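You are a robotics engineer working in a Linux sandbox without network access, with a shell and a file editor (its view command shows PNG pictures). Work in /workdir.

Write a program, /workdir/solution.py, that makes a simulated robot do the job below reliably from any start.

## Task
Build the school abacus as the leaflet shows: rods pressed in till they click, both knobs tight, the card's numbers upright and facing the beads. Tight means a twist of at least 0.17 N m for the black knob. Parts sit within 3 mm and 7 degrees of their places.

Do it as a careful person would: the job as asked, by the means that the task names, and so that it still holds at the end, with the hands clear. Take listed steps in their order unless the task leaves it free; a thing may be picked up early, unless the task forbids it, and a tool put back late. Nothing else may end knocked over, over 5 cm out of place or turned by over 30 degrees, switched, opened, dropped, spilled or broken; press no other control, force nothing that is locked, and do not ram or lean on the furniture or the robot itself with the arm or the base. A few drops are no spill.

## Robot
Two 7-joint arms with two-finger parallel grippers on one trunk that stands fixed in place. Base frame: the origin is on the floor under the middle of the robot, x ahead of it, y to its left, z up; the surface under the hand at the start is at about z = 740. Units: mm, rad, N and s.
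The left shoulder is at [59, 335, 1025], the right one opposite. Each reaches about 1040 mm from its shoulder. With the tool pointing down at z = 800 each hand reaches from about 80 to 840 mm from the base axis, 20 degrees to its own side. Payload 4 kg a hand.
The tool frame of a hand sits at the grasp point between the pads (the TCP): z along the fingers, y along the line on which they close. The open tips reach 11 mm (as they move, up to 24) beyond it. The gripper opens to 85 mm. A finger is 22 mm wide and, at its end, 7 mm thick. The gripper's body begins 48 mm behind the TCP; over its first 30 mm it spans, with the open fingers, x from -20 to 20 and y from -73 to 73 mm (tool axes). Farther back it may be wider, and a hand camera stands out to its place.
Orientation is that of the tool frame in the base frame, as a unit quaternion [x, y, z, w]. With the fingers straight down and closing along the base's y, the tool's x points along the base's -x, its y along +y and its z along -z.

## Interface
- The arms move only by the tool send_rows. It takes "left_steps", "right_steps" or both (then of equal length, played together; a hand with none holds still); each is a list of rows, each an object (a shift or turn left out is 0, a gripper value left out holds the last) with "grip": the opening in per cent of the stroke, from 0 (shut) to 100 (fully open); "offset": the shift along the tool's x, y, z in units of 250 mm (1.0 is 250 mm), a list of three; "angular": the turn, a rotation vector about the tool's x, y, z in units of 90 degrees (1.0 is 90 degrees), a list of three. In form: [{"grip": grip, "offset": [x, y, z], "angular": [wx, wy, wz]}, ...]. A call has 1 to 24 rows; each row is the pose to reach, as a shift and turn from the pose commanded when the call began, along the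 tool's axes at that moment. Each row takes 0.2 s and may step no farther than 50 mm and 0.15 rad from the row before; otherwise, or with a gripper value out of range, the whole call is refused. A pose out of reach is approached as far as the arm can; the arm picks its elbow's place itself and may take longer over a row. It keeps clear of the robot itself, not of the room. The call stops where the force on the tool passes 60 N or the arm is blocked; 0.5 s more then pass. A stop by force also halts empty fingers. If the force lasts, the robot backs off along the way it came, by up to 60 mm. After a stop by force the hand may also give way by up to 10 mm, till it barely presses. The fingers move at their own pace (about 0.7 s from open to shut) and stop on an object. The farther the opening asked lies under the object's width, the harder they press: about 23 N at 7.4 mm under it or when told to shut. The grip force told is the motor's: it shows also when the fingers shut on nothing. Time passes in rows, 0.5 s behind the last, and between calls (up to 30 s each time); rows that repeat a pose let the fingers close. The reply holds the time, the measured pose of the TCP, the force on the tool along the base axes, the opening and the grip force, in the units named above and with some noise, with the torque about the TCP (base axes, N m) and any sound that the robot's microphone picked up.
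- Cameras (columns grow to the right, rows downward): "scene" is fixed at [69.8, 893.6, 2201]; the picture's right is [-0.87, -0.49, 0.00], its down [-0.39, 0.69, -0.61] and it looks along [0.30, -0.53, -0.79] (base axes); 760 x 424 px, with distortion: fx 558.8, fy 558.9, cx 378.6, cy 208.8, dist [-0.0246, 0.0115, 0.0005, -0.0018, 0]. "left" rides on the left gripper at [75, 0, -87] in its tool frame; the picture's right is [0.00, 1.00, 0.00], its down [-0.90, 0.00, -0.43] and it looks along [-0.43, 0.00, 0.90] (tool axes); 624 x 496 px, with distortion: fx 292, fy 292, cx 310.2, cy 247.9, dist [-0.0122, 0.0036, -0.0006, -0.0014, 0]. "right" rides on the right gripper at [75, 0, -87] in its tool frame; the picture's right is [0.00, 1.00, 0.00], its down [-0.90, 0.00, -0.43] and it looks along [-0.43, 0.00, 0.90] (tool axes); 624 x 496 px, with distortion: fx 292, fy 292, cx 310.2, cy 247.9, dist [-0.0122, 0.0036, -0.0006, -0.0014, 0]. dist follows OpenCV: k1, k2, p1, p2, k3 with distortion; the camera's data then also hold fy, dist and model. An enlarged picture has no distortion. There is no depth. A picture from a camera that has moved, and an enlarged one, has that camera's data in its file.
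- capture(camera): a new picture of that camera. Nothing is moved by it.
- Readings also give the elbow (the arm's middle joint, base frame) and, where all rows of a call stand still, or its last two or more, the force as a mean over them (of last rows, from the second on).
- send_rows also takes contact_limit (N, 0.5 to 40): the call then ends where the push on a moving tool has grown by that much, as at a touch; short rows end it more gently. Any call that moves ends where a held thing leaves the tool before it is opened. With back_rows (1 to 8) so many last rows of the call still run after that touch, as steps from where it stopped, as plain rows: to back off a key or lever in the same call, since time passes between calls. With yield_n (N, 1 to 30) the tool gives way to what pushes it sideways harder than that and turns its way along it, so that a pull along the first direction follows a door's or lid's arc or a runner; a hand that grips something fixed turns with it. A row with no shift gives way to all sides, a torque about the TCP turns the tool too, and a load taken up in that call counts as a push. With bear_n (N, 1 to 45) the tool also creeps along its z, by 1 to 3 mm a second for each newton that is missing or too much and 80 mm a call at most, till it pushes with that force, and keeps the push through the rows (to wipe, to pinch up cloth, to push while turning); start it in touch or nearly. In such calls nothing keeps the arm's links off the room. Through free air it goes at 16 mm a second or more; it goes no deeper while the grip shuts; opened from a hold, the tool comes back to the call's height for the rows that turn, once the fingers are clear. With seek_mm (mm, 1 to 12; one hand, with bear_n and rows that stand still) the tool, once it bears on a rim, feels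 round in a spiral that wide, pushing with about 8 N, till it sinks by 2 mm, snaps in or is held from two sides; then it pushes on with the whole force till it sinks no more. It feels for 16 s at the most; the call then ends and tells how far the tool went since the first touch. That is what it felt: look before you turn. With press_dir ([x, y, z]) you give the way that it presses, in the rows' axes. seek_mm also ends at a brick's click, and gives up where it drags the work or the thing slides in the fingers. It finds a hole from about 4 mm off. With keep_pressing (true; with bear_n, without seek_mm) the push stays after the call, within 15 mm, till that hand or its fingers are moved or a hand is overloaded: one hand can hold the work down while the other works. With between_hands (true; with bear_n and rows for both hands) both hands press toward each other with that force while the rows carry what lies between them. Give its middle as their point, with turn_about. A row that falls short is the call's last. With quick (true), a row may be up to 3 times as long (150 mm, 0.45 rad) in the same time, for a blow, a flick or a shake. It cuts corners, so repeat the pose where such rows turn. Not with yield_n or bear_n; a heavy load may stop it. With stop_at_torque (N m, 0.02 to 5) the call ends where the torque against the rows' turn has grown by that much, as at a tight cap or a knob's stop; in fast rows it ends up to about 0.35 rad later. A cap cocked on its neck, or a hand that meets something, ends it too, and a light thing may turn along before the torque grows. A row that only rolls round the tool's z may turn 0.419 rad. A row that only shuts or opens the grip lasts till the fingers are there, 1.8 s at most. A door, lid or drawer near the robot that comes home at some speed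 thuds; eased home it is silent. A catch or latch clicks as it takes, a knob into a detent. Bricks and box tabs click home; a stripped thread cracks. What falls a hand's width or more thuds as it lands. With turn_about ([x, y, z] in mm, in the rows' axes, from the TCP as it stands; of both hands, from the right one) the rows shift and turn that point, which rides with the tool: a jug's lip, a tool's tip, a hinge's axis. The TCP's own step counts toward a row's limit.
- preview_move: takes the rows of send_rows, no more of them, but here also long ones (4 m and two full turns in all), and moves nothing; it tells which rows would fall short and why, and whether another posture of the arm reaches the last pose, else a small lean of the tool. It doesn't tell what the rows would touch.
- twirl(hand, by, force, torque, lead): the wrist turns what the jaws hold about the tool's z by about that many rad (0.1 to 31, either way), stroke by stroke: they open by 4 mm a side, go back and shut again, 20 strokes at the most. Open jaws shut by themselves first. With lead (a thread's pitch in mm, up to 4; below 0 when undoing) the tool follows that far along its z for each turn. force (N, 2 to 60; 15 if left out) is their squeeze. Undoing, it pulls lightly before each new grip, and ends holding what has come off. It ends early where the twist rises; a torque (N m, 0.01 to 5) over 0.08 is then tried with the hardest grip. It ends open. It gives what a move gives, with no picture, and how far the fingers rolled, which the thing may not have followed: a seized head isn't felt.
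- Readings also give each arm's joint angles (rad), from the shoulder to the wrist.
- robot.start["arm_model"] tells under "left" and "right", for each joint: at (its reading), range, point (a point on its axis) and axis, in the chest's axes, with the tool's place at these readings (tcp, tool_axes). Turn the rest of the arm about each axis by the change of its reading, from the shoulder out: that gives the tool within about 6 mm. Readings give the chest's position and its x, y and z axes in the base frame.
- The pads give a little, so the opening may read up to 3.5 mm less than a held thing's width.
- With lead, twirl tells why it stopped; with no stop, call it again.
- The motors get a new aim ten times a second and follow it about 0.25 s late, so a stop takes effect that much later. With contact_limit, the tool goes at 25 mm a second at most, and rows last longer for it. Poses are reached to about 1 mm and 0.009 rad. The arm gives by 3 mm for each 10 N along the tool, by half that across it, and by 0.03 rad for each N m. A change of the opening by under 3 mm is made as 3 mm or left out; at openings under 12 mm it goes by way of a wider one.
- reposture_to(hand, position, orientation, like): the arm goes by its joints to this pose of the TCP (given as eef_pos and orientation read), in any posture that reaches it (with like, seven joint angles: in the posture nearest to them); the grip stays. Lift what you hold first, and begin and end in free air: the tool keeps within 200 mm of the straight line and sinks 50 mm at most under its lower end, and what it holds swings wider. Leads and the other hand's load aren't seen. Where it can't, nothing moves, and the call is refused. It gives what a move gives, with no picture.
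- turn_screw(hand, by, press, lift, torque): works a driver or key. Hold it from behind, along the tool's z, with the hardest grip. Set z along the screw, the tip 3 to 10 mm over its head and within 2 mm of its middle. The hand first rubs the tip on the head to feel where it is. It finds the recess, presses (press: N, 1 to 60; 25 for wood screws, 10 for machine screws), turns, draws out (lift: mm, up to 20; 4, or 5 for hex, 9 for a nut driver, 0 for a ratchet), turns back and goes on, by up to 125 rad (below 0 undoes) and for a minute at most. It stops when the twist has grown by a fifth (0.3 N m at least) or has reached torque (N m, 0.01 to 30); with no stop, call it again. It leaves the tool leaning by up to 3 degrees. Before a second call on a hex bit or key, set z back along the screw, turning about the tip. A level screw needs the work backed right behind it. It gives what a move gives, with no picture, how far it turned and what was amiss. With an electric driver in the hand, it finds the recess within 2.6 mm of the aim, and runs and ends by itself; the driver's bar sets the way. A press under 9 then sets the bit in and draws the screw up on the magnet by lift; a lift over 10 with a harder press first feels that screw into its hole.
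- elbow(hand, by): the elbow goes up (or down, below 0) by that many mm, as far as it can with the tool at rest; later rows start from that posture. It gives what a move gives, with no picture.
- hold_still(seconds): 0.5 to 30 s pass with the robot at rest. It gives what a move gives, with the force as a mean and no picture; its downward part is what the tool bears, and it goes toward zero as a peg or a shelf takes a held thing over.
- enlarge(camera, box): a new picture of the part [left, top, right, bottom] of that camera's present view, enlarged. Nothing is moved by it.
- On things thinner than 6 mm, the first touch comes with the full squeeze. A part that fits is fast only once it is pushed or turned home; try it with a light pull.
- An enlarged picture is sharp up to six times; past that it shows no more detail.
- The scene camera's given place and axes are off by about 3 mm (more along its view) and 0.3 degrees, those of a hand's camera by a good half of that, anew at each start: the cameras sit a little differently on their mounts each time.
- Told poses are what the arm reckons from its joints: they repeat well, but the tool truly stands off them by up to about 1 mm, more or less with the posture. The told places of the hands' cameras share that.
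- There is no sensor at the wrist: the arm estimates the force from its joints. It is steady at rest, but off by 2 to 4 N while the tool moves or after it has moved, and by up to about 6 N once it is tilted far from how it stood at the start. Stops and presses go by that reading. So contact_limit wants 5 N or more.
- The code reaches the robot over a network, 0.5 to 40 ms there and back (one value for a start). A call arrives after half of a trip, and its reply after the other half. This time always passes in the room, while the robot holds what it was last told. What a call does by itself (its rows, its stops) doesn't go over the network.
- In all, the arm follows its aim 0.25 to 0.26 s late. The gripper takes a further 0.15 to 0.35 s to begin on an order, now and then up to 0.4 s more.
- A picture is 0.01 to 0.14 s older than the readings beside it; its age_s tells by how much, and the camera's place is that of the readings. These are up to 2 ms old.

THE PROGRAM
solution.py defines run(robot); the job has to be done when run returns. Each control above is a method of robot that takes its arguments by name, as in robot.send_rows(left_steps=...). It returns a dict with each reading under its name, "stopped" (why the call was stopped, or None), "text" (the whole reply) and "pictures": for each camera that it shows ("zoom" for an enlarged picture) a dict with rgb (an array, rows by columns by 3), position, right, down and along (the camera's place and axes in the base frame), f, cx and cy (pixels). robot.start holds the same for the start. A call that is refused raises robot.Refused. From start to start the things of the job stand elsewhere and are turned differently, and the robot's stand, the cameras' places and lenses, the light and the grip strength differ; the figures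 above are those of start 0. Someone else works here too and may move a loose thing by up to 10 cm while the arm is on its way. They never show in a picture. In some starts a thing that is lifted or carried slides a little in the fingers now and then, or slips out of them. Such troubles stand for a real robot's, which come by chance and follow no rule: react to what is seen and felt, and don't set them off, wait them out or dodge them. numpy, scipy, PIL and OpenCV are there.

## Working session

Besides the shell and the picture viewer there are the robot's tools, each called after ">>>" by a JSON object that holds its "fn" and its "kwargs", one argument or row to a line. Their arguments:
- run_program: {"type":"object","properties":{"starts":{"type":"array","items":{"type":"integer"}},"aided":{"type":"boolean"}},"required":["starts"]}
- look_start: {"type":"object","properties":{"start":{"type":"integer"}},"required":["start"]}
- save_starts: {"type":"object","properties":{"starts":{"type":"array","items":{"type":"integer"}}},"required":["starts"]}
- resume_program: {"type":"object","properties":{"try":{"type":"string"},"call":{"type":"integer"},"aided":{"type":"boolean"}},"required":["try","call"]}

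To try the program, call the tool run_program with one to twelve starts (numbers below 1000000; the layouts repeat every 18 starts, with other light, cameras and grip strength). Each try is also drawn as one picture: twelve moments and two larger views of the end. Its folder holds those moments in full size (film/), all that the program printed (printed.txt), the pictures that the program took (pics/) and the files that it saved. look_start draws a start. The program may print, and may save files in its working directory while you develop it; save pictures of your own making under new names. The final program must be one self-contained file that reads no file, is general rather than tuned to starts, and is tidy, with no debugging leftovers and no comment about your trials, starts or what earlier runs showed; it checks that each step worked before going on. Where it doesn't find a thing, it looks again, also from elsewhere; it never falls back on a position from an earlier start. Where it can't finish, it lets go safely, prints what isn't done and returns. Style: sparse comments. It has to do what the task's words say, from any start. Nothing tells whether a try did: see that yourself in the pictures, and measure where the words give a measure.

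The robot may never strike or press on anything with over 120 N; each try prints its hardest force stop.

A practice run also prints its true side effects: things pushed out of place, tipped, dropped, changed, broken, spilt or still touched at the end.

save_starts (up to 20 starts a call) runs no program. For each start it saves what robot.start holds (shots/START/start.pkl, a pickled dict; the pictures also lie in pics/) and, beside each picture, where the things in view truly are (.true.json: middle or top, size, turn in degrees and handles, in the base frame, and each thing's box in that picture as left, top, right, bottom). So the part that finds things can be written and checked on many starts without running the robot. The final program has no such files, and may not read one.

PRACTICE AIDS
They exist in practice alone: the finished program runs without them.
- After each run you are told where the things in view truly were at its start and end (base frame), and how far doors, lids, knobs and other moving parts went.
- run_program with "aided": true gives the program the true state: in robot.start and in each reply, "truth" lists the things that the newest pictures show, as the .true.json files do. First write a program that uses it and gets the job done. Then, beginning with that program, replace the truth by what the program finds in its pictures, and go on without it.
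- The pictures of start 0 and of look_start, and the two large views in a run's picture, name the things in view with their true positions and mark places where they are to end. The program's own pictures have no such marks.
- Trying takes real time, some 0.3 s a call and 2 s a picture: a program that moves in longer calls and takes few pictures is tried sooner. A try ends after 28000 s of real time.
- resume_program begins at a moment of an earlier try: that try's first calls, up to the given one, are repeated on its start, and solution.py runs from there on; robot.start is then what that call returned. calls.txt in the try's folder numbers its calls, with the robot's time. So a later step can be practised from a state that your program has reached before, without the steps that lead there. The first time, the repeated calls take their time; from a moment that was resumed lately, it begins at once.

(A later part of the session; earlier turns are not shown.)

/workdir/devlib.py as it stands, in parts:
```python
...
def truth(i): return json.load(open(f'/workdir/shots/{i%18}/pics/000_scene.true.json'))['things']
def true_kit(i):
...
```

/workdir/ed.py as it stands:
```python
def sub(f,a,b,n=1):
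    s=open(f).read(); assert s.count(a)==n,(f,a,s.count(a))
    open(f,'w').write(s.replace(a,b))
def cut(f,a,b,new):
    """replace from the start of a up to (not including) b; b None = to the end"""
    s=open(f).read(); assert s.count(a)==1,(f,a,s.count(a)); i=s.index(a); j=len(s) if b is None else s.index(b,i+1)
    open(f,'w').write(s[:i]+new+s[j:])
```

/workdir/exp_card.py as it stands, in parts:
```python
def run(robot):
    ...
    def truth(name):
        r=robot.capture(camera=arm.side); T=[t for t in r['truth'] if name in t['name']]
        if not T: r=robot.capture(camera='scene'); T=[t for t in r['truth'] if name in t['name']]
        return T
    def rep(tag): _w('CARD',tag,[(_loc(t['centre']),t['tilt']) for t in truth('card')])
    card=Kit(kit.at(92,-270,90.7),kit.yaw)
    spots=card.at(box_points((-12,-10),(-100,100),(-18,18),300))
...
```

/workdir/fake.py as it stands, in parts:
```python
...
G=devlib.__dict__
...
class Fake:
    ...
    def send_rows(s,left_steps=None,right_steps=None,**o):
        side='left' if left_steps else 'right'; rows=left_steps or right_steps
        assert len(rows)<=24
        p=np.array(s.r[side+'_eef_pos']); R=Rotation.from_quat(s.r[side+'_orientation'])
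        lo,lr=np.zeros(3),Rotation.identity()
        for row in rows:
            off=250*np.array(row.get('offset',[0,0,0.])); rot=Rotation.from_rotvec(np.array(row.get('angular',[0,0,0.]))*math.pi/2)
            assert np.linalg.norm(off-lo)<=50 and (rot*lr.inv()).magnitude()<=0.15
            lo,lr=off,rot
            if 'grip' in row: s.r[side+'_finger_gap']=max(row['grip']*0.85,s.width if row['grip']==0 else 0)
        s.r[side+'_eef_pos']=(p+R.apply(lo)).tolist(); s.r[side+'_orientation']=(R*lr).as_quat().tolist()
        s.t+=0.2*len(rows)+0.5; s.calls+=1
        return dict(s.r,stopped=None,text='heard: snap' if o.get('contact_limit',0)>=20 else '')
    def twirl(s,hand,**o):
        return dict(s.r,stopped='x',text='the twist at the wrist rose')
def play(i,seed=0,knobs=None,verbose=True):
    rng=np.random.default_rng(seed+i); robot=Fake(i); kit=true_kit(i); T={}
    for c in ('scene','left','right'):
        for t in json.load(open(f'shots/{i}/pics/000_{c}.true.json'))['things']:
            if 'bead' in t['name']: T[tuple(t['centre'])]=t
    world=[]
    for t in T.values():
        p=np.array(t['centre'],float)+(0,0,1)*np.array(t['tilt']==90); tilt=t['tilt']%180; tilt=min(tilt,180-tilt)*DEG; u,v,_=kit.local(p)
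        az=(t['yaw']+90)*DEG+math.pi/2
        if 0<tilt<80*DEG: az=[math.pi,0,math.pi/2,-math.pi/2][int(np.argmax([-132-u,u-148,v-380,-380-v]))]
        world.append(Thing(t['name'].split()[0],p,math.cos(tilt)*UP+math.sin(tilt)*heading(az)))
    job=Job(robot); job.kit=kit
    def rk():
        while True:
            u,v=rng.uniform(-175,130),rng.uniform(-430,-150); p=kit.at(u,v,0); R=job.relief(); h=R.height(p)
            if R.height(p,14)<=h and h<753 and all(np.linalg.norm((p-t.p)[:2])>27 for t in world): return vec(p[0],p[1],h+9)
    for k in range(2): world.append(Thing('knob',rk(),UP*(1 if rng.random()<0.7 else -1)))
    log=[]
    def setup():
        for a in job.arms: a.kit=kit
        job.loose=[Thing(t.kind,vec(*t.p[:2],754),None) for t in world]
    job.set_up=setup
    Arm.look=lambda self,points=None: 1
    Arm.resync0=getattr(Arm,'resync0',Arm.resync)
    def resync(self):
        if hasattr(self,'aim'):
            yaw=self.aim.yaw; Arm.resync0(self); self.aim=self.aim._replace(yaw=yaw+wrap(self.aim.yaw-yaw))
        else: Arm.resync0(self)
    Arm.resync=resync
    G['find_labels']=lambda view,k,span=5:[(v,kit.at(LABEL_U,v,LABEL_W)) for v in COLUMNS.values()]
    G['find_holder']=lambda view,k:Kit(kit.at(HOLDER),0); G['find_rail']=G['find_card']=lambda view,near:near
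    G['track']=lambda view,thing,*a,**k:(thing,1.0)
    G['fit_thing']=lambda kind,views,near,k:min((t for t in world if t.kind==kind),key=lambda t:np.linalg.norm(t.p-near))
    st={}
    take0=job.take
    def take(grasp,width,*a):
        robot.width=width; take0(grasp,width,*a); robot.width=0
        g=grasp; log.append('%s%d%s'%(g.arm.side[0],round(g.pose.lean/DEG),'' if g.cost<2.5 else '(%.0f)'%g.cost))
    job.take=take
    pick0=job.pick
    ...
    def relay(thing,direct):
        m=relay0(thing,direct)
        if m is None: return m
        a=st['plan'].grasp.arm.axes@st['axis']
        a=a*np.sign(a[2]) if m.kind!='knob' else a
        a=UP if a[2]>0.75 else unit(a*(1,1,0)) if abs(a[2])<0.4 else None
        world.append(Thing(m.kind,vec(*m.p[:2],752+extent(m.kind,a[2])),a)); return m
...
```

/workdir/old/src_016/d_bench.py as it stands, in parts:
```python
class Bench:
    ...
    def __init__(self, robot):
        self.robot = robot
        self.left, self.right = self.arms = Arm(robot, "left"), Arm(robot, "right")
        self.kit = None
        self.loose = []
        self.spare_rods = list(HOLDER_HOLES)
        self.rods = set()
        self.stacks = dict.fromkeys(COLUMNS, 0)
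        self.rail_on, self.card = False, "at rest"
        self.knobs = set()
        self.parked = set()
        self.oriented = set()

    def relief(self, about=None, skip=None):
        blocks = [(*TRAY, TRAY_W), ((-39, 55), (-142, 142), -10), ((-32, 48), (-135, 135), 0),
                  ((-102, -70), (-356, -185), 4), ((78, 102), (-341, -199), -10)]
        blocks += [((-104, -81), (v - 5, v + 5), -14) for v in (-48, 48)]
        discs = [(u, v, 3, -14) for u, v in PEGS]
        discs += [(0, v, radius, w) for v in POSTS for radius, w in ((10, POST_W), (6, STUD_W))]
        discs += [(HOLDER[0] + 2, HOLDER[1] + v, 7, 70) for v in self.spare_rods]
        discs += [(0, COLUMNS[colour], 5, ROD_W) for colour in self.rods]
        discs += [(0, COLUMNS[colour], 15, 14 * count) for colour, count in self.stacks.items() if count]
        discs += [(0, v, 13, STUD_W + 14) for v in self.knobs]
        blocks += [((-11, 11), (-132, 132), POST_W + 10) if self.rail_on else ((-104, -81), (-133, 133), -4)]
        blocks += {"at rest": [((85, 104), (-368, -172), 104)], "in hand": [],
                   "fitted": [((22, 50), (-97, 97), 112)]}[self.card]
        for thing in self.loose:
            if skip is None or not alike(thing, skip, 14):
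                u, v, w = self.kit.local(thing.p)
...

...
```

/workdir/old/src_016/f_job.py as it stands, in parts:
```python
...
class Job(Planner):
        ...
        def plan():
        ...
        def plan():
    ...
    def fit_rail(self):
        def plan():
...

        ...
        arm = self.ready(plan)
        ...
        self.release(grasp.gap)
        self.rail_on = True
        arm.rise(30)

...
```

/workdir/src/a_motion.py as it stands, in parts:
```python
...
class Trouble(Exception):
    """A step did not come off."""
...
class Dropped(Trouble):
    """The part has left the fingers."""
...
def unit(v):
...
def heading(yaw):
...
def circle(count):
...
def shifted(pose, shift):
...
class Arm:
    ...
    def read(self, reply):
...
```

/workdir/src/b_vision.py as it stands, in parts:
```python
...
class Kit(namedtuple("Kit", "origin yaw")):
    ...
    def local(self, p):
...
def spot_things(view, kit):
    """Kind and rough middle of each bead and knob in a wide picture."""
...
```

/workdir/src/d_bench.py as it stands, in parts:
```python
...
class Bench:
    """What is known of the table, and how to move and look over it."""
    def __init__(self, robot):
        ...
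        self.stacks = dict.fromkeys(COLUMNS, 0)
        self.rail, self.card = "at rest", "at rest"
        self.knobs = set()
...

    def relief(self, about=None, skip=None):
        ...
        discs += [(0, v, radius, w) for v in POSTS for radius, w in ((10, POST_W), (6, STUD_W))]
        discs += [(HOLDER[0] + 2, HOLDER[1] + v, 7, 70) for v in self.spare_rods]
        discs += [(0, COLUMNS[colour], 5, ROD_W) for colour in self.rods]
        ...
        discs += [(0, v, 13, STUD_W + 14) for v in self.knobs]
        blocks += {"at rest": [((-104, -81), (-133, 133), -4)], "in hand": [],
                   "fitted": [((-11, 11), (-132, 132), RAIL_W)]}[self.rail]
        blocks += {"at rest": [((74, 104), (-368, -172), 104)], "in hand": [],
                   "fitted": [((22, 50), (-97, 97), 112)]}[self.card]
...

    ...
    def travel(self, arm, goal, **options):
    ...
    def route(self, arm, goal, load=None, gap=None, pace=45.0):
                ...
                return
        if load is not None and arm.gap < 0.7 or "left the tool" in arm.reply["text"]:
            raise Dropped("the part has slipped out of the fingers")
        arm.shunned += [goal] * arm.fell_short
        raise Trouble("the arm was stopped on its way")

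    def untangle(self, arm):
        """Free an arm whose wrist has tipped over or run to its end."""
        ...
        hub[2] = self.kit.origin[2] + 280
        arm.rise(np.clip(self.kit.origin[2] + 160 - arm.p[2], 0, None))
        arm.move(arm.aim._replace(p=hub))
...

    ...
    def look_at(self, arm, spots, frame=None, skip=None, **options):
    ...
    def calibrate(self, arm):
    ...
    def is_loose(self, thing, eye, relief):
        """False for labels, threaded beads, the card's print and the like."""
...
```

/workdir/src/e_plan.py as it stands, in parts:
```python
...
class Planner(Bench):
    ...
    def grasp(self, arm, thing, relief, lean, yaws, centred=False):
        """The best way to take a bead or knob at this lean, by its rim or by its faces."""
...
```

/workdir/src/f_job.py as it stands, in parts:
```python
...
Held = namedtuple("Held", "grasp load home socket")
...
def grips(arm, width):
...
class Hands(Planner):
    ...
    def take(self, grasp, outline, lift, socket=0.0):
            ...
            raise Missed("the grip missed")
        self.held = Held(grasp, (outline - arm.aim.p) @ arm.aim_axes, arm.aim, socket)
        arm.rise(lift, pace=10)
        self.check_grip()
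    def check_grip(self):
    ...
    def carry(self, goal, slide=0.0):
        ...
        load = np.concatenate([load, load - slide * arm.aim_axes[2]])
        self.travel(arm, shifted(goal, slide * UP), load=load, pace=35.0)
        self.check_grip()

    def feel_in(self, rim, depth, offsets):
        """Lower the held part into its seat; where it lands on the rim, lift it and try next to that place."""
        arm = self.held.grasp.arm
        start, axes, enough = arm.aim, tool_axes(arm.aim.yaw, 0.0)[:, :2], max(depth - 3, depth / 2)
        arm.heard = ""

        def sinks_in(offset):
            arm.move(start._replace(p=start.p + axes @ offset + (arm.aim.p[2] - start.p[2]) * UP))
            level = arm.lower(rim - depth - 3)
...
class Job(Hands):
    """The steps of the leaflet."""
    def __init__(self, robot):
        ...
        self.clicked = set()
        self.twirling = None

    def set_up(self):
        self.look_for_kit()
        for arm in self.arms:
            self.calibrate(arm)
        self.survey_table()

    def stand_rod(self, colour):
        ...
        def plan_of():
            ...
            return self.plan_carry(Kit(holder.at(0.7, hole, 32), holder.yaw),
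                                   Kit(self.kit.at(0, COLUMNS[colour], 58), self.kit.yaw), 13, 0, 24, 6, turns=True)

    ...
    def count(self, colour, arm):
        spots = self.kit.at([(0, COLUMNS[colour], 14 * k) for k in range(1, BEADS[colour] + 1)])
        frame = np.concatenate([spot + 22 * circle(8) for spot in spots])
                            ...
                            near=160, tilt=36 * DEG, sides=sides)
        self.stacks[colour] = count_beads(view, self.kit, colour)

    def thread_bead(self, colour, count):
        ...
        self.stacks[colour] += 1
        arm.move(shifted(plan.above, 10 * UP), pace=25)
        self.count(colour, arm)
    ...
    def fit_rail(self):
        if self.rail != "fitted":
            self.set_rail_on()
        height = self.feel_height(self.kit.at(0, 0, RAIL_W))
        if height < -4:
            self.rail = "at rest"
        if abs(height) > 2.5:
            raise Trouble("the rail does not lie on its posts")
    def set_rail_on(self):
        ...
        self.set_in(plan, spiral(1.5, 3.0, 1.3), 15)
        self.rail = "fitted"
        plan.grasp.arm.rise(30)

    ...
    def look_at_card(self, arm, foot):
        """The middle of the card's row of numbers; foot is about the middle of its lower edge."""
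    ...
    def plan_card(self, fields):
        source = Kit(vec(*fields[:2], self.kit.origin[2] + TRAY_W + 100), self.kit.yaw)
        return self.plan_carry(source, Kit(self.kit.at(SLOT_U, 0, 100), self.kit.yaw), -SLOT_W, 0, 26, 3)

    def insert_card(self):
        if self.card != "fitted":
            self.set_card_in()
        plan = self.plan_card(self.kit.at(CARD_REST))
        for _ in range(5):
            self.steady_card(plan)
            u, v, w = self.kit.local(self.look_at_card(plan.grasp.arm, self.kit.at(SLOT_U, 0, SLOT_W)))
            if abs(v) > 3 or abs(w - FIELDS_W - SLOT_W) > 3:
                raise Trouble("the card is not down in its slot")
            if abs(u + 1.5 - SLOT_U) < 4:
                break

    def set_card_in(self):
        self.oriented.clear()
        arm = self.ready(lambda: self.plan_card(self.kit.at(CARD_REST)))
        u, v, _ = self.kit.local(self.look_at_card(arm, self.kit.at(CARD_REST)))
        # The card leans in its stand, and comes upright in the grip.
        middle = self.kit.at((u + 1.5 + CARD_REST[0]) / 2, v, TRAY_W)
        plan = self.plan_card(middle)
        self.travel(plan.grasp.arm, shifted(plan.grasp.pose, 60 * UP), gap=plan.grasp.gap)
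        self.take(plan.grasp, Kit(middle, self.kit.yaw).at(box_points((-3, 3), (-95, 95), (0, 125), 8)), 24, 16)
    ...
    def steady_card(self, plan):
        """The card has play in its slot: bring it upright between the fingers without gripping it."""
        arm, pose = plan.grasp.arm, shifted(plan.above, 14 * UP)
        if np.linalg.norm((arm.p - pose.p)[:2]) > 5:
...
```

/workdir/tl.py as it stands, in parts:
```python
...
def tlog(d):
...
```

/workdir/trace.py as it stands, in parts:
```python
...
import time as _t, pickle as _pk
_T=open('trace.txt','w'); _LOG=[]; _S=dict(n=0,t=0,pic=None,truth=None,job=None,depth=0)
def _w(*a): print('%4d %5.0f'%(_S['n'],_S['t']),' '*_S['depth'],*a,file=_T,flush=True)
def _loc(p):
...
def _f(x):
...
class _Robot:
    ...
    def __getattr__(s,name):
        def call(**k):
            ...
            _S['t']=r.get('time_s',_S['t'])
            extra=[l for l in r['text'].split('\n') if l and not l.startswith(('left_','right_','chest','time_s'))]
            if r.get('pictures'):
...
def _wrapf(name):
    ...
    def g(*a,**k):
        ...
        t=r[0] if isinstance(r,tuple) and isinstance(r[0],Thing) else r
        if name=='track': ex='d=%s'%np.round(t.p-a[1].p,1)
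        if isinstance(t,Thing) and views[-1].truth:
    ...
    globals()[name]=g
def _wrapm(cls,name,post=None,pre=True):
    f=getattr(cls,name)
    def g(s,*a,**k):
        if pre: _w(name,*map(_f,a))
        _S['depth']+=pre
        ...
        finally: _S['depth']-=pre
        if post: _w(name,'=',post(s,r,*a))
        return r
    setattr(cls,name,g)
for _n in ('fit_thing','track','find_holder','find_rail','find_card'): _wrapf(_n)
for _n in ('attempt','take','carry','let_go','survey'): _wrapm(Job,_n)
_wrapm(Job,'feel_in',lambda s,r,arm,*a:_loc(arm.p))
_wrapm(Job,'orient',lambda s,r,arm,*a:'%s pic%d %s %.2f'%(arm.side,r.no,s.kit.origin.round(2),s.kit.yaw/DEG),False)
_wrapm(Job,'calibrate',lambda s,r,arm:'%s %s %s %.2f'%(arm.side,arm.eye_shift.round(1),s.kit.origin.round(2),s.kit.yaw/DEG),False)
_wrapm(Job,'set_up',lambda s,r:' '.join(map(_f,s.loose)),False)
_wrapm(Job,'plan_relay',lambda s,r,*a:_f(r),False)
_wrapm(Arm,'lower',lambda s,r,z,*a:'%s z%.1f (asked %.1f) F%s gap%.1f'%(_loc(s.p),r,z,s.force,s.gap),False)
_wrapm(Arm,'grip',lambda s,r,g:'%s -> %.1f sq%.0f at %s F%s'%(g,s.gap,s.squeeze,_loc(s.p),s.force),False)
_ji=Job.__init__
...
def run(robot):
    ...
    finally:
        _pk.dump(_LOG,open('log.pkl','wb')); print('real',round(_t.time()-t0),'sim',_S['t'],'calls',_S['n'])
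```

```bash
cd /workdir && python3 - <<'E'
from ed import *
f='src/d_bench.py'
sub(f,'''        if load is not None and arm.gap < 0.7 or "left the tool" in arm.reply["text"]:
            raise Dropped("the part has slipped out of the fingers")
''','')
sub(f,'''self.rail, self.card = "at rest", "at rest"''','''self.rail_on, self.card = False, "at rest"''')
sub(f,'''        blocks += {"at rest": [((-104, -81), (-133, 133), -4)], "in hand": [],
                   "fitted": [((-11, 11), (-132, 132), RAIL_W)]}[self.rail]
''','''        blocks += [((-11, 11), (-132, 132), RAIL_W) if self.rail_on else ((-104, -81), (-133, 133), -4)]
''')
sub(f,'self.kit.origin[2] + 160 - arm.p[2]','self.kit.origin[2] + 200 - arm.p[2]')
f='src/f_job.py'
sub(f,'''        self.held = Held(grasp, (outline - arm.aim.p) @ arm.aim_axes, arm.aim, socket)
''','''        self.held, arm.heard = Held(grasp, (outline - arm.aim.p) @ arm.aim_axes, arm.aim, socket), ""
''')
sub(f,'''        arm.heard = ""

        def sinks_in''','''
        def sinks_in''')
sub(f,'''            raise Dropped("the part has slipped out of the fingers")
''','''            raise Dropped("the part has slipped out of the fingers")
        if not grips(grasp.arm, grasp.width):
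            self.held = self.held._replace(grasp=grasp._replace(width=grasp.arm.gap + 1))
            raise Trouble("the part has turned in the fingers")
''')
sub(f,'''        self.travel(arm, shifted(goal, slide * UP), load=load, pace=35.0)
        self.check_grip()
''','''        try:
            self.travel(arm, shifted(goal, slide * UP), load=load, pace=35.0)
        finally:
            self.check_grip()
''')
sub(f,'''        for arm in self.arms:
            self.calibrate(arm)
''','''        for arm in (self.right, self.left):
            self.calibrate(arm)
''')
cut(f,'''        spots = self.kit.at([(0, COLUMNS[colour], 14 * k)''','''        self.stacks[colour] = count_beads''','''        spots = np.concatenate([self.kit.at(0, COLUMNS[colour], 14 * k) + 22 * circle(8) for k in (1, BEADS[colour])])
        sides = [heading(self.kit.yaw + turn * DEG) for turn in (0, 30, -30, 180, 150, 210)]
        view = self.look_at(arm, spots, near=160, tilt=36 * DEG, sides=sides)
''')
sub(f,'''        if self.rail != "fitted":''','''        if not self.rail_on:''')
sub(f,'''        if height < -4:
            self.rail = "at rest"
''','''        self.rail_on = height > -4
''')
sub(f,'''        self.rail = "fitted"
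''','''        self.rail_on = True
''')
cut(f,'    def insert_card(','    def set_card_in','''    def insert_card(self):
        if self.card != "fitted":
            self.set_card_in()
        for _ in range(5):
            self.steady_card(self.last_plan)
            try:
                u, v, w = self.kit.local(self.look_at_card(self.last_plan.grasp.arm, self.kit.at(SLOT_U, 0, SLOT_W)))
            except Trouble:
                self.card = "at rest"
                raise
            if abs(v) > 3 or abs(w - FIELDS_W - SLOT_W) > 3:
                raise Trouble("the card is not down in its slot")
            if abs(u + 1.5 - SLOT_U) < 4:
                break

''')
sub(f,'''        plan = self.plan_card(middle)
''','''        self.last_plan = plan = self.plan_card(middle)
''')
sub(f,'self.twirling','self.last_plan',3)
f='trace.py'
sub(f,'''            extra=[l for''','''            for sd in ('left','right'):
                j=r.get(sd+'_joint angles')
                if j and j!=_S.get(sd):
                    _J.append((_S['n'],sd,j,r[sd+'_eef_pos'],r[sd+'_orientation']))
                    if j[5]<0.25 and (_S.get(sd) or [0]*5+[1])[5]>=0.25: _w('WRIST',sd,np.round(j,2),_loc(r[sd+'_eef_pos']))
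                    _S[sd]=j
            extra=[l for''')
sub(f,"_LOG=[];","_LOG=[]; _J=[];")
sub(f,"_pk.dump(_LOG,open('log.pkl','wb'));","_pk.dump(_LOG,open('log.pkl','wb')); _pk.dump(_J,open('joints.pkl','wb'));")
sub(f,"np.round(t.p-a[1].p,1)","np.round(r[0]-a[1].p,1)")
sub(f,"'find_card'): _wrapf","'find_card','count_beads'): _wrapf")
sub(f,"('attempt','take','carry','let_go','survey')","('attempt','take','carry','put_back','survey','untangle','inspect')")
sub(f,"_wrapm(Job,'feel_in',lambda s,r,arm,*a:_loc(arm.p))","_wrapm(Job,'feel_in',lambda s,r,*a:_loc(s.held.grasp.arm.p))\n_wrapm(Job,'feel_height',lambda s,r,*a:_f(r),False)")
sub(f,"'%s pic%d %s %.2f'%(arm.side,r.no,s.kit","'%s %s %.2f'%(arm.side,s.kit")
sub(f,"_wrapm(Job,'set_up',","_wrapm(Job,'survey_table',")
sub(f,"'%s -> %.1f sq%.0f at %s F%s'%(g,s.gap,s.squeeze,_loc(s.p),s.force)","'%s -> %.1f at %s F%s'%(g,s.gap,_loc(s.p),s.force)")
sub(f,"        _pk.dump(_LOG,","        try:\n            r=robot.capture(camera='scene')\n        except Exception: pass\n        _pk.dump(_LOG,")
f='trace.py'
s=open(f).read().replace("        try:\n            r=robot.capture(camera='scene')\n        except Exception: pass\n","")
s=s.replace("def _wrapm(cls,name,post=None,pre=True):\n    f=getattr(cls,name)","def _wrapm(cls,name,post=None,pre=True):\n    f=getattr(cls,name)")
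s=s.replace("        if post: _w(name,'=',post(s,r,*a))","        if post and not (name=='survey_table' and _S['n']==n0): _w(name,'=',post(s,r,*a))").replace("        if pre: _w(name,*map(_f,a))","        n0=_S['n']\n        if pre: _w(name,*map(_f,a))")
open(f,'w').write(s)
E
cat > t_sv.py <<'E'
from tl import *
import types
for d in sys.argv[1:]:
    L=tlog(d); print(d)
    for n,e in L.items():
        v=e['view']
        if v.f<300 and e['kit'] is not None and v.eye[2]>1100 and n>5:
            B=Bench.__new__(Bench); B.kit=e['kit']; B.loose=[]; B.spare_rods=list(HOLDER_HOLES); B.rods=set(); B.stacks=dict.fromkeys(COLUMNS,0); B.rail_on=False; B.card='at rest'; B.knobs=set()
            R=B.relief(); out=[]
            for t in spot_things(v,B.kit):
                if B.is_loose(t,v.eye,R):
                    T=[x for x in e['truth'] or [] if t.kind in x['name']]; err=min([np.linalg.norm((t.p-x['centre'])[:2]) for x in T]+[99])
                    out.append('%s%s%s'%(t.kind[0],B.kit.local(t.p)[:2].round().astype(int).tolist(),'' if err<10 or t.kind=='knob' else '!!'))
            print('  ',n,' '.join(out))
E
python3 t_sv.py 016_start18 016_start19 016_start21 016_start23 018_start18 018_start19 018_start21
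```

```text
016_start18
   12 r[4, 306] r[-140, 126] y[108, 328] y[-64, 394] g[100, 108] g[-74, 296] g[-150, 280] b[82, 188] b[-154, 362]
   14 r[158, 352] y[104, 328] g[96, 106] g[176, 272] b[78, 186]
   25 r[-140, 122] g[102, 114] k[26, -216] k[-86, -400]
   27 g[96, 114] k[26, -212]
016_start19
   12 r[-52, 216] r[-116, 422] y[-4, 404] y[-104, 236] g[134, 376] g[124, 122] g[-108, 354] g[46, 422] b[94, 214] b[124, -12]
   14 r[178, 290] g[130, 376] g[120, 122] g[50, 424] b[120, -12] b[90, 214]
   25 g[124, 130] b[124, -4] k[16, -340] k[60, -232]
   27 g[120, 128] b[120, -4] k[62, -228] k[124, -236]
   142 r[18, 58]!! r[-170, 376] y[-6, 402] y[-104, 236] g[134, 376] g[124, 122] g[-108, 354] g[46, 424] b[92, 214] b[124, -12]
016_start21
   12 r[114, 106] r[-140, 174] y[42, 306] y[34, 164] g[82, 258] g[-76, 302] g[-124, 402] b[96, 314] b[-2, 392]
   14 r[110, 104] r[196, 244] y[40, 306] y[30, 164] g[78, 258] g[168, 306] b[94, 314]
   25 r[114, 112] r[-140, 168] k[40, -234] k[-122, -360]
   27 r[110, 112] y[30, 172] k[38, -232]
016_start23
   14 r[108, 82] r[-80, 186] y[-6, 180] y[12, 392] g[88, 362] g[90, 210] g[-154, 174] b[-164, 64] b[-40, 388]
   16 r[108, 80] r[156, 306] g[88, 364] g[88, 212] g[146, 388]
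   27 r[110, 88] g[-154, 168] b[-164, 58] k[50, -336] k[-172, -252]
   29 r[106, 88] k[50, -330]
018_start18
   133 r[-140, 122] y[136, 108]!! k[28, -218] k[-84, -400]
   135 g[98, 114]
   137 r[4, 308] r[-140, 126] y[-64, 392] y[138, 10]!! y[146, -32]!! g[-74, 298] g[102, 108] g[-150, 278] g[138, -62]!! g[144, -100]!! b[142, -154]!! b[84, 188] b[-152, 362] b[138, -134]!! k[26, -220] k[72, 106]
   139 r[2, 308] r[160, 352] y[106, 332] y[-62, 394] g[-78, 298] g[178, 270] g[98, 110] b[80, 190] b[-150, 362]
018_start19
   134 y[136, 112]!! b[136, 0]!! k[62, -234] k[16, -342]
   136 g[120, 128] b[120, -6] k[62, -230]
   138 r[-116, 420] r[-50, 220] y[-104, 238] y[140, 8]!! y[146, -30]!! g[126, 124] g[-108, 356] g[136, -60]!! g[144, -98]!! b[140, -146]!! b[94, 216] b[134, -126]!!
   140 r[-54, 218] r[-112, 420] r[178, 288] y[0, 402] g[132, 378] g[-110, 356] g[50, 422] g[122, 124] b[90, 216] b[120, -10]
018_start21
   133 r[-140, 168] y[110, 128]!! y[112, 148]!! g[110, 76]!! b[110, -6]!! b[108, -26]!! k[40, -234] k[-122, -362]
   135 r[110, 110] y[34, 172] k[38, -232]
   137 r[114, 106] r[-138, 172] y[44, 308] y[34, 166] y[112, -24]!! y[112, -2]!! g[82, 260] g[-76, 304] g[-124, 400] g[110, -64]!! g[112, -98]!! b[-2, 390] b[112, -156]!! b[110, -136]!! k[-64, -88] k[36, -230]
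   139 r[110, 106] r[196, 244] y[40, 306] y[30, 166] g[-78, 304] g[78, 258] g[168, 304] g[-120, 400] b[94, 316] b[2, 390]
```

```bash
cd /workdir && python3 - <<'E'
from ed import *
f='fake.py'
sub(f,'''    job.set_up=setup
''','''    job.set_up=setup
    def st_():
        if not job.surveyed: setup(); job.surveyed=True
    job.survey_table=st_
    fh=job.feel_height; job.feel_height=lambda p:fh(p)*0
    G['count_beads']=lambda v,k,c:job.stacks[c]
''')
sub(f,"(thing,1.0)","(thing.p,1.0)")
sub(f,'''    def take(grasp,width,*a):
        robot.width=width; take0(grasp,width,*a); robot.width=0''','''    def take(grasp,*a):
        robot.width=grasp.width; take0(grasp,*a)''')
sub(f,"""max(row['grip']*0.85,s.width if row['grip']==0 else 0)""","""max(row['grip']*0.85,s.width if row['grip']==0 else 0); s.width=s.width if row['grip']==0 else 0""")
sub(f,"""        return dict(s.r,stopped='x',""","""        s.r[hand+'_finger_gap']=33; s.width=0
        return dict(s.r,stopped='x',""")
sub(f,"a=UP if a[2]>0.75 else unit(a*(1,1,0)) if abs(a[2])<0.4 else None","a=UP if a[2]>(0.75 if m.kind=='knob' else 0.4) else unit(a*(1,1,0)) if abs(a[2])<0.4 else -UP if a[2]<-0.75 else None")
sub(f,"        if 0<tilt<80*DEG: az=[math.pi,0,math.pi/2,-math.pi/2][int(np.argmax([-132-u,u-148,v-380,-380-v]))]\n","        if 0<tilt<80*DEG: az=[math.pi,0,math.pi/2,-math.pi/2][int(np.argmax([-132-u,u-148,v-380,-380-v]))]+rng.uniform(-0.55,0.55)\n")
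sub(f,"u,v=rng.uniform(-175,130)","u,v=rng.uniform(-175,70)")
sub(f,"G['find_rail']=G['find_card']=lambda view,near:near","G['find_rail']=lambda view,near:near; G['find_card']=lambda view,near:Kit(near.at(-1.5,0,0),0)")
E
(python3 fake.py "[0,10,13,4,6,8,12,15,17]" 1 > tmp/f0.txt 2>&1 &) ; timeout 570 python3 fake.py "[3,5,7,9,11,14,16,1,2]" 1 > tmp/f1.txt 2>&1; cat tmp/f0.txt tmp/f1.txt
```

```text
0 [552. -60.] sim 602 cpu 93 calls 309 r0(8) r0(8) r0(8) r0(8) l0 [red [-141  125] tilt 51 down 0 c5.4 4s] r50(4) r0 [red [161 353] tilt 34 down 50 c4.1 5s] l30 l0 l0 l0 l0 l0 l0 l0 l0 l0 l0 r0 [knob [  28 -315] tilt 0 down 20 c3.0 4s] r20 l0 r0(8)
10 [552.  90.] sim 620 cpu 98 calls 327 UNREACH[ 504.  247. 1016.  180.   -0.] l0(8) l0(8) r0(8) r0(8) l0 l0 l0 l0 [yellow [161 -19] tilt 90 down 0 c9.2 3s] l20 [yellow [ 90 -20] tilt 90 down -20 c3.2 6s] l50 l0 l0 l0 [green [-144   56] tilt 37 down -28 c4.1 5s] l0 l0 l0(3) l0 l0 l0 r0 [knob [-158 -394] tilt 180 down -35 c11.8 4s] l50 [knob [-100   90] tilt 90 down -35 c4.5 3s] l50 l0 r10(9)
13 [552. -10.] sim 593 cpu 82 calls 316 r0(8) r0(8) r0(8) r0(8) l0 l0 l0 l0 l0 l0 l0 l0(3) [green [163  16] tilt 90 down 20 c10.5 3s] l20 [green [90 20] tilt 90 down -35 c4.0 3s] l40 l0 l0 [blue [-141  102] tilt 47 down 0 c5.0 6s] l40(3) l0 l0 r0(3) [knob [  36 -250] tilt 0 down 20 c2.9 4s] r20 l0 r0(8)
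4 [602.  90.] sim 565 cpu 57 calls 296 l0(8) l10(9) r10(9) r0(8) l0 [red [-146  143] tilt 90 down 50 c8.4 4s] l0(3) l0 l20 l0 l0 l0 l0 l0 l0 l0 l0 l0 r0 [knob [  22 -204] tilt 0 down -10 c1.2 3s] r-10 l0 r20(9)
6 [602. 140.] sim 623 cpu 112 calls 329 l0(8) l0(8) l10(9) r10(9) l0 l0 l20 l0 l10 l0 l0 l20 [green [-144  227] tilt 90 down 50 c7.3 5s] l0(3) l0 l0 [blue [-143  185] tilt 45 down -35 c4.5 5s] l0(3) l0 l0 [knob [-174 -200] tilt 180 down -35 c11.6 7s] l50 [knob [-100  -10] tilt 90 down -35 c4.3 3s] l50 l0 [knob [  45 -213] tilt 0 down -20 c3.2 6s] l-20 l0 r30(10)
8 [552. -60.] sim 632 cpu 110 calls 322 r0(8) r0(8) r0(8) r0(8) l0 l0 l0(3) l0 l0 l0 l0 l0 l0(3) l0 [blue [-143  350] tilt 40 down -28 c4.3 6s] l0(3) r0 l0 [knob [  15 -229] tilt 180 down -35 c11.9 5s] r50 [knob [-100 -100] tilt 90 down -35 c3.2 2s] r50 r0 [knob [  36 -173] tilt 0 down 30 c3.3 5s] r30 l0 r0(8)
3 [602. -10.] sim 602 cpu 88 calls 310 r10(9) r0(8) r0(8) r0(8) l0 [red [-141  173] tilt 51 down 10 c5.7 6s] r50(4) r10 l20 l0 l0 l0 l0 l0 l20 l0 l0 r0 r0 [knob [ -26 -325] tilt 180 down -35 c11.4 4s] r50 [knob [-100 -100] tilt 90 down -35 c3.2 2s] r50 l0 r10(9)
5 [552. 140.] sim 617 cpu 88 calls 331 UNREACH[ 509.  275. 1016.  180.    0.] l0(8) l0(8) l0(8) r0(8) l0 l0 [red [156 307] tilt 58 down 50 c8.4 3s] l20(4) l0 l0 [yellow [ 14 395] tilt 90 down 50 c8.3 2s] l0(3) l0 l0 l0 l0 [green [146 390] tilt 45 down 40 c4.7 5s] l20 l0 l0 [blue [-38 392] tilt 40 down 0 c3.8 2s] l50 l0 l0 l0 [knob [ -10 -338] tilt 0 down -10 c1.1 4s] r-10 l0 r20(9)
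7 [602.  90.] sim 565 cpu 62 calls 297 UNREACH[503. 242. 998. 180.   0.] l0(8) l0(9) r10(9) r0(8) l0 l0 l20 l0 [yellow [ 62 393] tilt 90 down 50 c8.5 2s] l0(3) l0 l0 l0 l0 l20 l0 l10 l0 r0 [knob [  18 -186] tilt 0 down 10 c0.8 5s] r10 l0 r20(9)
9 [552. -60.] sim 571 cpu 93 calls 295 r0(8) r0(8) r0(8) r0(8) l0 l0 [red [ -4 393] tilt 90 down 50 c8.3 4s] l0(3) r0 l0 l0 l0 l0 l0(3) [green [-140  151] tilt 63 down -10 c6.9 3s] l40(5) l0 l0 l0 r0 r0 r0 r0(8)
11 [602.  40.] sim 566 cpu 79 calls 296 l0(8) r10(9) r0(8) r0(8) l0 l0 l0 [yellow [-145  287] tilt 90 down 50 c7.3 5s] l0(3) l0 l10 l0 l0 l0 l20 l0 l0 l0 r0 [knob [-131 -332] tilt 0 down -10 c1.0 7s] r-10 l0 r20(9)
14 [652.  90.] sim 635 cpu 125 calls 336 UNREACH[ 503.  241. 1042.  180.    0.] l10(9) l10(9) r10(9) r10(9) l0 l0 l20 l0 [yellow [-148    2] tilt 90 down 50 c7.3 8s] r0(3) l10 l0 l10 l20(3) [green [156  72] tilt 53 down 50 c7.5 4s] l20(4) l10 l0 l10(3) l0 [knob [ -63 -157] tilt 180 down 50 c12.4 6s] l-35 [knob [-100  -10] tilt 90 down 50 c4.3 3s] l-20 r0 [knob [  25 -334] tilt 0 down -10 c2.0 4s] r-10 l0 r40(11)
```

```bash
cd /workdir && cat tmp/f0.txt tmp/f1.txt | tail -6 | cut -c1-420; python3 - <<'E'
from devlib import *
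print([round([t for t in truth(i) if 'card' in t['name']][0]['centre'][0]-true_kit(i).origin[0]) for i in range(18)])
from ed import *
sub('src/d_bench.py','((74, 104), (-368','((85, 104), (-368')
sub('src/d_bench.py','(HOLDER[0] + 2, HOLDER[1] + v, 7, 70)','(HOLDER[0] + 1, HOLDER[1] + v, 6, 70)')
f='src/f_job.py'
sub(f,'13, 0, 24, 6, turns=True)','13, 0, 26, 6, turns=True)')
sub(f,'TRAY_W + 100)','TRAY_W + 107)')
sub(f,'self.kit.at(SLOT_U, 0, 100)','self.kit.at(SLOT_U, 0, 107)')
sub(f,'shifted(plan.above, 14 * UP)','shifted(plan.above, 10 * UP)')
E
cat > exp_short.py <<'E'


BEADS.update(red=1, yellow=0, green=0, blue=0)
_sk=Job.screw_knob
Job.screw_knob=lambda s,v: _sk(s,v) if v<0 else None
E
cat src/*.py exp_short.py trace.py > solution.py; python3 -c "import ast;ast.parse(open('solution.py').read())"; pgrep -f fake.py
```

```text
3 [602. -10.] sim 602 cpu 88 calls 310 r10(9) r0(8) r0(8) r0(8) l0 [red [-141  173] tilt 51 down 10 c5.7 6s] r50(4) r10 l20 l0 l0 l0 l0 l0 l20 l0 l0 r0 r0 [knob [ -26 -325] tilt 180 down -35 c11.4 4s] r50 [knob [-100 -100] tilt 90 down -35 c3.2 2s] r50 l0 r10(9)
5 [552. 140.] sim 617 cpu 88 calls 331 UNREACH[ 509.  275. 1016.  180.    0.] l0(8) l0(8) l0(8) r0(8) l0 l0 [red [156 307] tilt 58 down 50 c8.4 3s] l20(4) l0 l0 [yellow [ 14 395] tilt 90 down 50 c8.3 2s] l0(3) l0 l0 l0 l0 [green [146 390] tilt 45 down 40 c4.7 5s] l20 l0 l0 [blue [-38 392] tilt 40 down 0 c3.8 2s] l50 l0 l0 l0 [knob [ -10 -338] tilt 0 down -10 c1.1 4s] r-10 l0 r20(9)
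7 [602.  90.] sim 565 cpu 62 calls 297 UNREACH[503. 242. 998. 180.   0.] l0(8) l0(9) r10(9) r0(8) l0 l0 l20 l0 [yellow [ 62 393] tilt 90 down 50 c8.5 2s] l0(3) l0 l0 l0 l0 l20 l0 l10 l0 r0 [knob [  18 -186] tilt 0 down 10 c0.8 5s] r10 l0 r20(9)
9 [552. -60.] sim 571 cpu 93 calls 295 r0(8) r0(8) r0(8) r0(8) l0 l0 [red [ -4 393] tilt 90 down 50 c8.3 4s] l0(3) r0 l0 l0 l0 l0 l0(3) [green [-140  151] tilt 63 down -10 c6.9 3s] l40(5) l0 l0 l0 r0 r0 r0 r0(8)
11 [602.  40.] sim 566 cpu 79 calls 296 l0(8) r10(9) r0(8) r0(8) l0 l0 l0 [yellow [-145  287] tilt 90 down 50 c7.3 5s] l0(3) l0 l10 l0 l0 l0 l20 l0 l0 l0 r0 [knob [-131 -332] tilt 0 down -10 c1.0 7s] r-10 l0 r20(9)
14 [652.  90.] sim 635 cpu 125 calls 336 UNREACH[ 503.  241. 1042.  180.    0.] l10(9) l10(9) r10(9) r10(9) l0 l0 l20 l0 [yellow [-148    2] tilt 90 down 50 c7.3 8s] r0(3) l10 l0 l10 l20(3) [green [156  72] tilt 53 down 50 c7.5 4s] l20(4) l10 l0 l10(3) l0 [knob [ -63 -157] tilt 180 down 50 c12.4 6s] l-35 [knob [-100  -10] tilt 90 down 50 c4.3 3s] l-20 r0 [knob [  25 -334] tilt 0 down -10 c2.0 4s] r-10 l0 r40(11)
[91, 91, 91, 91, 91, 91, 91, 91, 91, 91, 91, 91, 91, 91, 91, 91, 91, 91]
```

>>> {"fn": "run_program", "kwargs": {
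  "starts": [32,36,41,46],
  "aided": true
}}

```text
start 32: the program ran to its end; ended at 559 s after 188 calls; force stops 0; side effects: none; picture: runs/020_start32/film.png
truly, at the start (base frame, mm): red bead middle [741.0, 300.0, 759.0], turned -54.0 degrees; red bead middle [839.0, 382.0, 747.0], turned 44.0 degrees; red bead middle [535.0, 367.0, 759.0], turned 88.0 degrees; yellow bead middle [504.0, 92.0, 753.0], turned 101.0 degrees; yellow bead middle [641.0, 450.0, 759.0], turned -92.0 degrees; green bead middle [772.0, 404.0, 759.0], turned -93.0 degrees; green bead middle [808.0, 162.0, 753.0], turned -76.0 degrees; green bead middle [733.0, 227.0, 759.0], turned -53.0 degrees; green bead middle [814.0, 216.0, 747.0], turned 151.0 degrees; blue bead middle [777.0, 105.0, 759.0], turned -118.0 degrees; blue bead middle [560.0, 469.0, 759.0], turned 108.0 degrees; top rail middle [560.0, 90.0, 765.0], turned -90.0 degrees; number card middle [743.0, -180.0, 814.0], turned -90.0 degrees; steel rod middle [567.0, -111.0, 798.0], turned -90.0 degrees; steel rod middle [567.0, -157.0, 798.0], turned -90.0 degrees; steel rod middle [567.0, -204.0, 798.0], turned -90.0 degrees
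truly, at the end (base frame, mm): red bead middle [741.0, 300.0, 759.0], turned -54.0 degrees; red bead middle [839.0, 382.0, 747.0], turned 44.0 degrees; red bead middle [651.0, 162.0, 781.0], turned 75.0 degrees; yellow bead middle [504.0, 92.0, 753.0], turned 101.0 degrees; yellow bead middle [641.0, 450.0, 759.0], turned -92.0 degrees; green bead middle [772.0, 404.0, 759.0], turned -93.0 degrees; green bead middle [809.0, 162.0, 752.0], turned -75.0 degrees; green bead middle [733.0, 227.0, 759.0], turned -53.0 degrees; green bead middle [814.0, 216.0, 747.0], turned 151.0 degrees; blue bead middle [777.0, 105.0, 759.0], turned -118.0 degrees; blue bead middle [560.0, 469.0, 759.0], turned 108.0 degrees; top rail middle [651.0, 90.0, 850.0], turned -90.0 degrees; number card middle [686.0, 90.0, 822.0], turned -90.0 degrees; steel rod middle [651.0, 162.0, 806.0], turned -90.0 degrees; steel rod middle [651.0, 114.0, 806.0], turned -90.0 degrees; steel rod middle [651.0, 66.0, 806.0], turned -134.0 degrees
real 1601 sim 559.1 calls 188

start 36: the program ran to its end; ended at 626 s after 224 calls; force stops 0; side effects: none; picture: runs/020_start36/film.png
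truly, at the start (base frame, mm): red bead middle [553.0, 244.0, 759.0], turned -9.0 degrees; red bead middle [713.0, 293.0, 751.0], turned 56.0 degrees; red bead middle [411.0, 65.0, 753.0], turned -75.0 degrees; yellow bead middle [488.0, 336.0, 747.0], turned 134.0 degrees; yellow bead middle [656.0, 266.0, 759.0], turned 162.0 degrees; green bead middle [731.0, 212.0, 747.0], turned 38.0 degrees; green bead middle [401.0, 220.0, 747.0], turned 69.0 degrees; green bead middle [476.0, 234.0, 759.0], turned 78.0 degrees; green bead middle [648.0, 48.0, 759.0], turned 95.0 degrees; blue bead middle [398.0, 305.0, 747.0], turned -116.0 degrees; blue bead middle [631.0, 127.0, 759.0], turned 88.0 degrees; top rail middle [460.0, -60.0, 765.0], turned -90.0 degrees; number card middle [643.0, -330.0, 814.0], turned -90.0 degrees; steel rod middle [467.0, -261.0, 798.0], turned -90.0 degrees; steel rod middle [467.0, -307.0, 798.0], turned -90.0 degrees; steel rod middle [467.0, -354.0, 798.0], turned -90.0 degrees
truly, at the end (base frame, mm): red bead middle [553.0, 12.0, 781.0], turned -13.0 degrees; red bead middle [713.0, 293.0, 751.0], turned 56.0 degrees; red bead middle [411.0, 65.0, 752.0], turned -75.0 degrees; yellow bead middle [488.0, 336.0, 747.0], turned 134.0 degrees; yellow bead middle [656.0, 266.0, 759.0], turned 162.0 degrees; green bead middle [731.0, 212.0, 747.0], turned 38.0 degrees; green bead middle [401.0, 220.0, 747.0], turned 69.0 degrees; green bead middle [476.0, 234.0, 759.0], turned 78.0 degrees; green bead middle [648.0, 48.0, 759.0], turned 95.0 degrees; blue bead middle [398.0, 305.0, 747.0], turned -116.0 degrees; blue bead middle [631.0, 127.0, 759.0], turned 88.0 degrees; top rail middle [553.0, -59.0, 850.0], turned -90.0 degrees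; number card middle [587.0, -60.0, 822.0], turned -90.0 degrees; steel rod middle [552.0, 12.0, 806.0], turned -90.0 degrees; steel rod middle [552.0, -36.0, 806.0], turned -90.0 degrees; steel rod middle [552.0, -84.0, 806.0], turned -90.0 degrees
tightening the right knob: the part is no longer where it was
real 1669 sim 626.2 calls 224

start 41: the program ran to its end; ended at 190 s after 90 calls; force stops 0; side effects: none; picture: runs/020_start41/film.png
truly, at the start (base frame, mm): red bead middle [657.0, 223.0, 759.0], turned -155.0 degrees; red bead middle [708.0, 447.0, 753.0], turned -83.0 degrees; red bead middle [472.0, 327.0, 759.0], turned -169.0 degrees; yellow bead middle [566.0, 535.0, 753.0], turned 178.0 degrees; yellow bead middle [544.0, 320.0, 759.0], turned -5.0 degrees; green bead middle [698.0, 530.0, 752.0], turned -120.0 degrees; green bead middle [639.0, 502.0, 759.0], turned 107.0 degrees; green bead middle [398.0, 313.0, 747.0], turned 99.0 degrees; green bead middle [639.0, 351.0, 759.0], turned -26.0 degrees; blue bead middle [388.0, 202.0, 747.0], turned -61.0 degrees; blue bead middle [514.0, 532.0, 752.0], turned 107.0 degrees; top rail middle [460.0, 140.0, 765.0], turned -90.0 degrees; number card middle [643.0, -130.0, 814.0], turned -90.0 degrees; steel rod middle [467.0, -61.0, 798.0], turned -90.0 degrees; steel rod middle [467.0, -107.0, 798.0], turned -90.0 degrees; steel rod middle [467.0, -154.0, 798.0], turned -90.0 degrees
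truly, at the end (base frame, mm): red bead middle [657.0, 223.0, 759.0], turned -155.0 degrees; red bead middle [708.0, 447.0, 753.0], turned -82.0 degrees; red bead middle [472.0, 327.0, 759.0], turned -169.0 degrees; yellow bead middle [566.0, 535.0, 753.0], turned 178.0 degrees; yellow bead middle [544.0, 320.0, 759.0], turned -5.0 degrees; green bead middle [698.0, 530.0, 752.0], turned -120.0 degrees; green bead middle [639.0, 502.0, 759.0], turned 107.0 degrees; green bead middle [398.0, 313.0, 747.0], turned 99.0 degrees; green bead middle [639.0, 351.0, 759.0], turned -26.0 degrees; blue bead middle [388.0, 202.0, 747.0], turned -61.0 degrees; blue bead middle [514.0, 532.0, 752.0], turned 107.0 degrees; top rail middle [460.0, 140.0, 765.0], turned -90.0 degrees; number card middle [644.0, -130.0, 814.0], turned -90.0 degrees; steel rod middle [552.0, 212.0, 807.0], turned -90.0 degrees; steel rod middle [552.0, 164.0, 807.0], turned -90.0 degrees; steel rod middle [552.0, 116.0, 807.0], turned -89.0 degrees
the part has slipped out of the fingers
standing the blue column's rod: the rod is not in its hole
standing the blue column's rod: the grip missed
standing the blue column's rod: no rod is left in the holder
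standing the blue column's rod: no rod is left in the holder
standing the blue column's rod: no rod is left in the holder
standing the blue column's rod: no rod is left in the holder
Not done: standing the blue column's rod; pressing in the blue column's rod; pressing in the green column's rod; pressing in the yellow column's rod; pressing in the red column's rod; threading red bead 1; fitting the top rail; tightening the right knob; tightening the left knob; standing the card in its slot
real 350 sim 190.5 calls 90

start 46: the program ran to its end; ended at 580 s after 195 calls; force stops 0; side effects: none; picture: runs/020_start46/film.png
truly, at the start (base frame, mm): red bead middle [614.0, 495.0, 747.0], turned -177.0 degrees; red bead middle [732.0, 265.0, 747.0], turned 8.0 degrees; red bead middle [494.0, 377.0, 759.0], turned 148.0 degrees; yellow bead middle [513.0, 259.0, 759.0], turned -147.0 degrees; yellow bead middle [713.0, 71.0, 753.0], turned 85.0 degrees; green bead middle [722.0, 443.0, 747.0], turned 74.0 degrees; green bead middle [508.0, 468.0, 759.0], turned -25.0 degrees; green bead middle [408.0, 146.0, 752.0], turned 109.0 degrees; green bead middle [460.0, 498.0, 747.0], turned -171.0 degrees; blue bead middle [593.0, 449.0, 759.0], turned -79.0 degrees; blue bead middle [697.0, 155.0, 759.0], turned -63.0 degrees; top rail middle [460.0, 90.0, 765.0], turned -90.0 degrees; number card middle [643.0, -180.0, 814.0], turned -90.0 degrees; steel rod middle [466.0, -111.0, 798.0], turned -90.0 degrees; steel rod middle [466.0, -157.0, 798.0], turned -90.0 degrees; steel rod middle [466.0, -204.0, 798.0], turned -90.0 degrees
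truly, at the end (base frame, mm): red bead middle [614.0, 495.0, 747.0], turned -177.0 degrees; red bead middle [732.0, 265.0, 747.0], turned 8.0 degrees; red bead middle [552.0, 161.0, 781.0], turned 146.0 degrees; yellow bead middle [513.0, 259.0, 759.0], turned -147.0 degrees; yellow bead middle [713.0, 71.0, 753.0], turned 85.0 degrees; green bead middle [722.0, 443.0, 747.0], turned 74.0 degrees; green bead middle [508.0, 468.0, 759.0], turned -25.0 degrees; green bead middle [408.0, 146.0, 752.0], turned 109.0 degrees; green bead middle [460.0, 498.0, 747.0], turned -171.0 degrees; blue bead middle [593.0, 449.0, 759.0], turned -79.0 degrees; blue bead middle [697.0, 155.0, 759.0], turned -63.0 degrees; top rail middle [551.0, 90.0, 850.0], turned -90.0 degrees; number card middle [586.0, 89.0, 822.0], turned -90.0 degrees; steel rod middle [551.0, 161.0, 806.0], turned -89.0 degrees; steel rod middle [551.0, 113.0, 806.0], turned -90.0 degrees; steel rod middle [551.0, 65.0, 806.0], turned -90.0 degrees
real 1537 sim 580.2 calls 195
```

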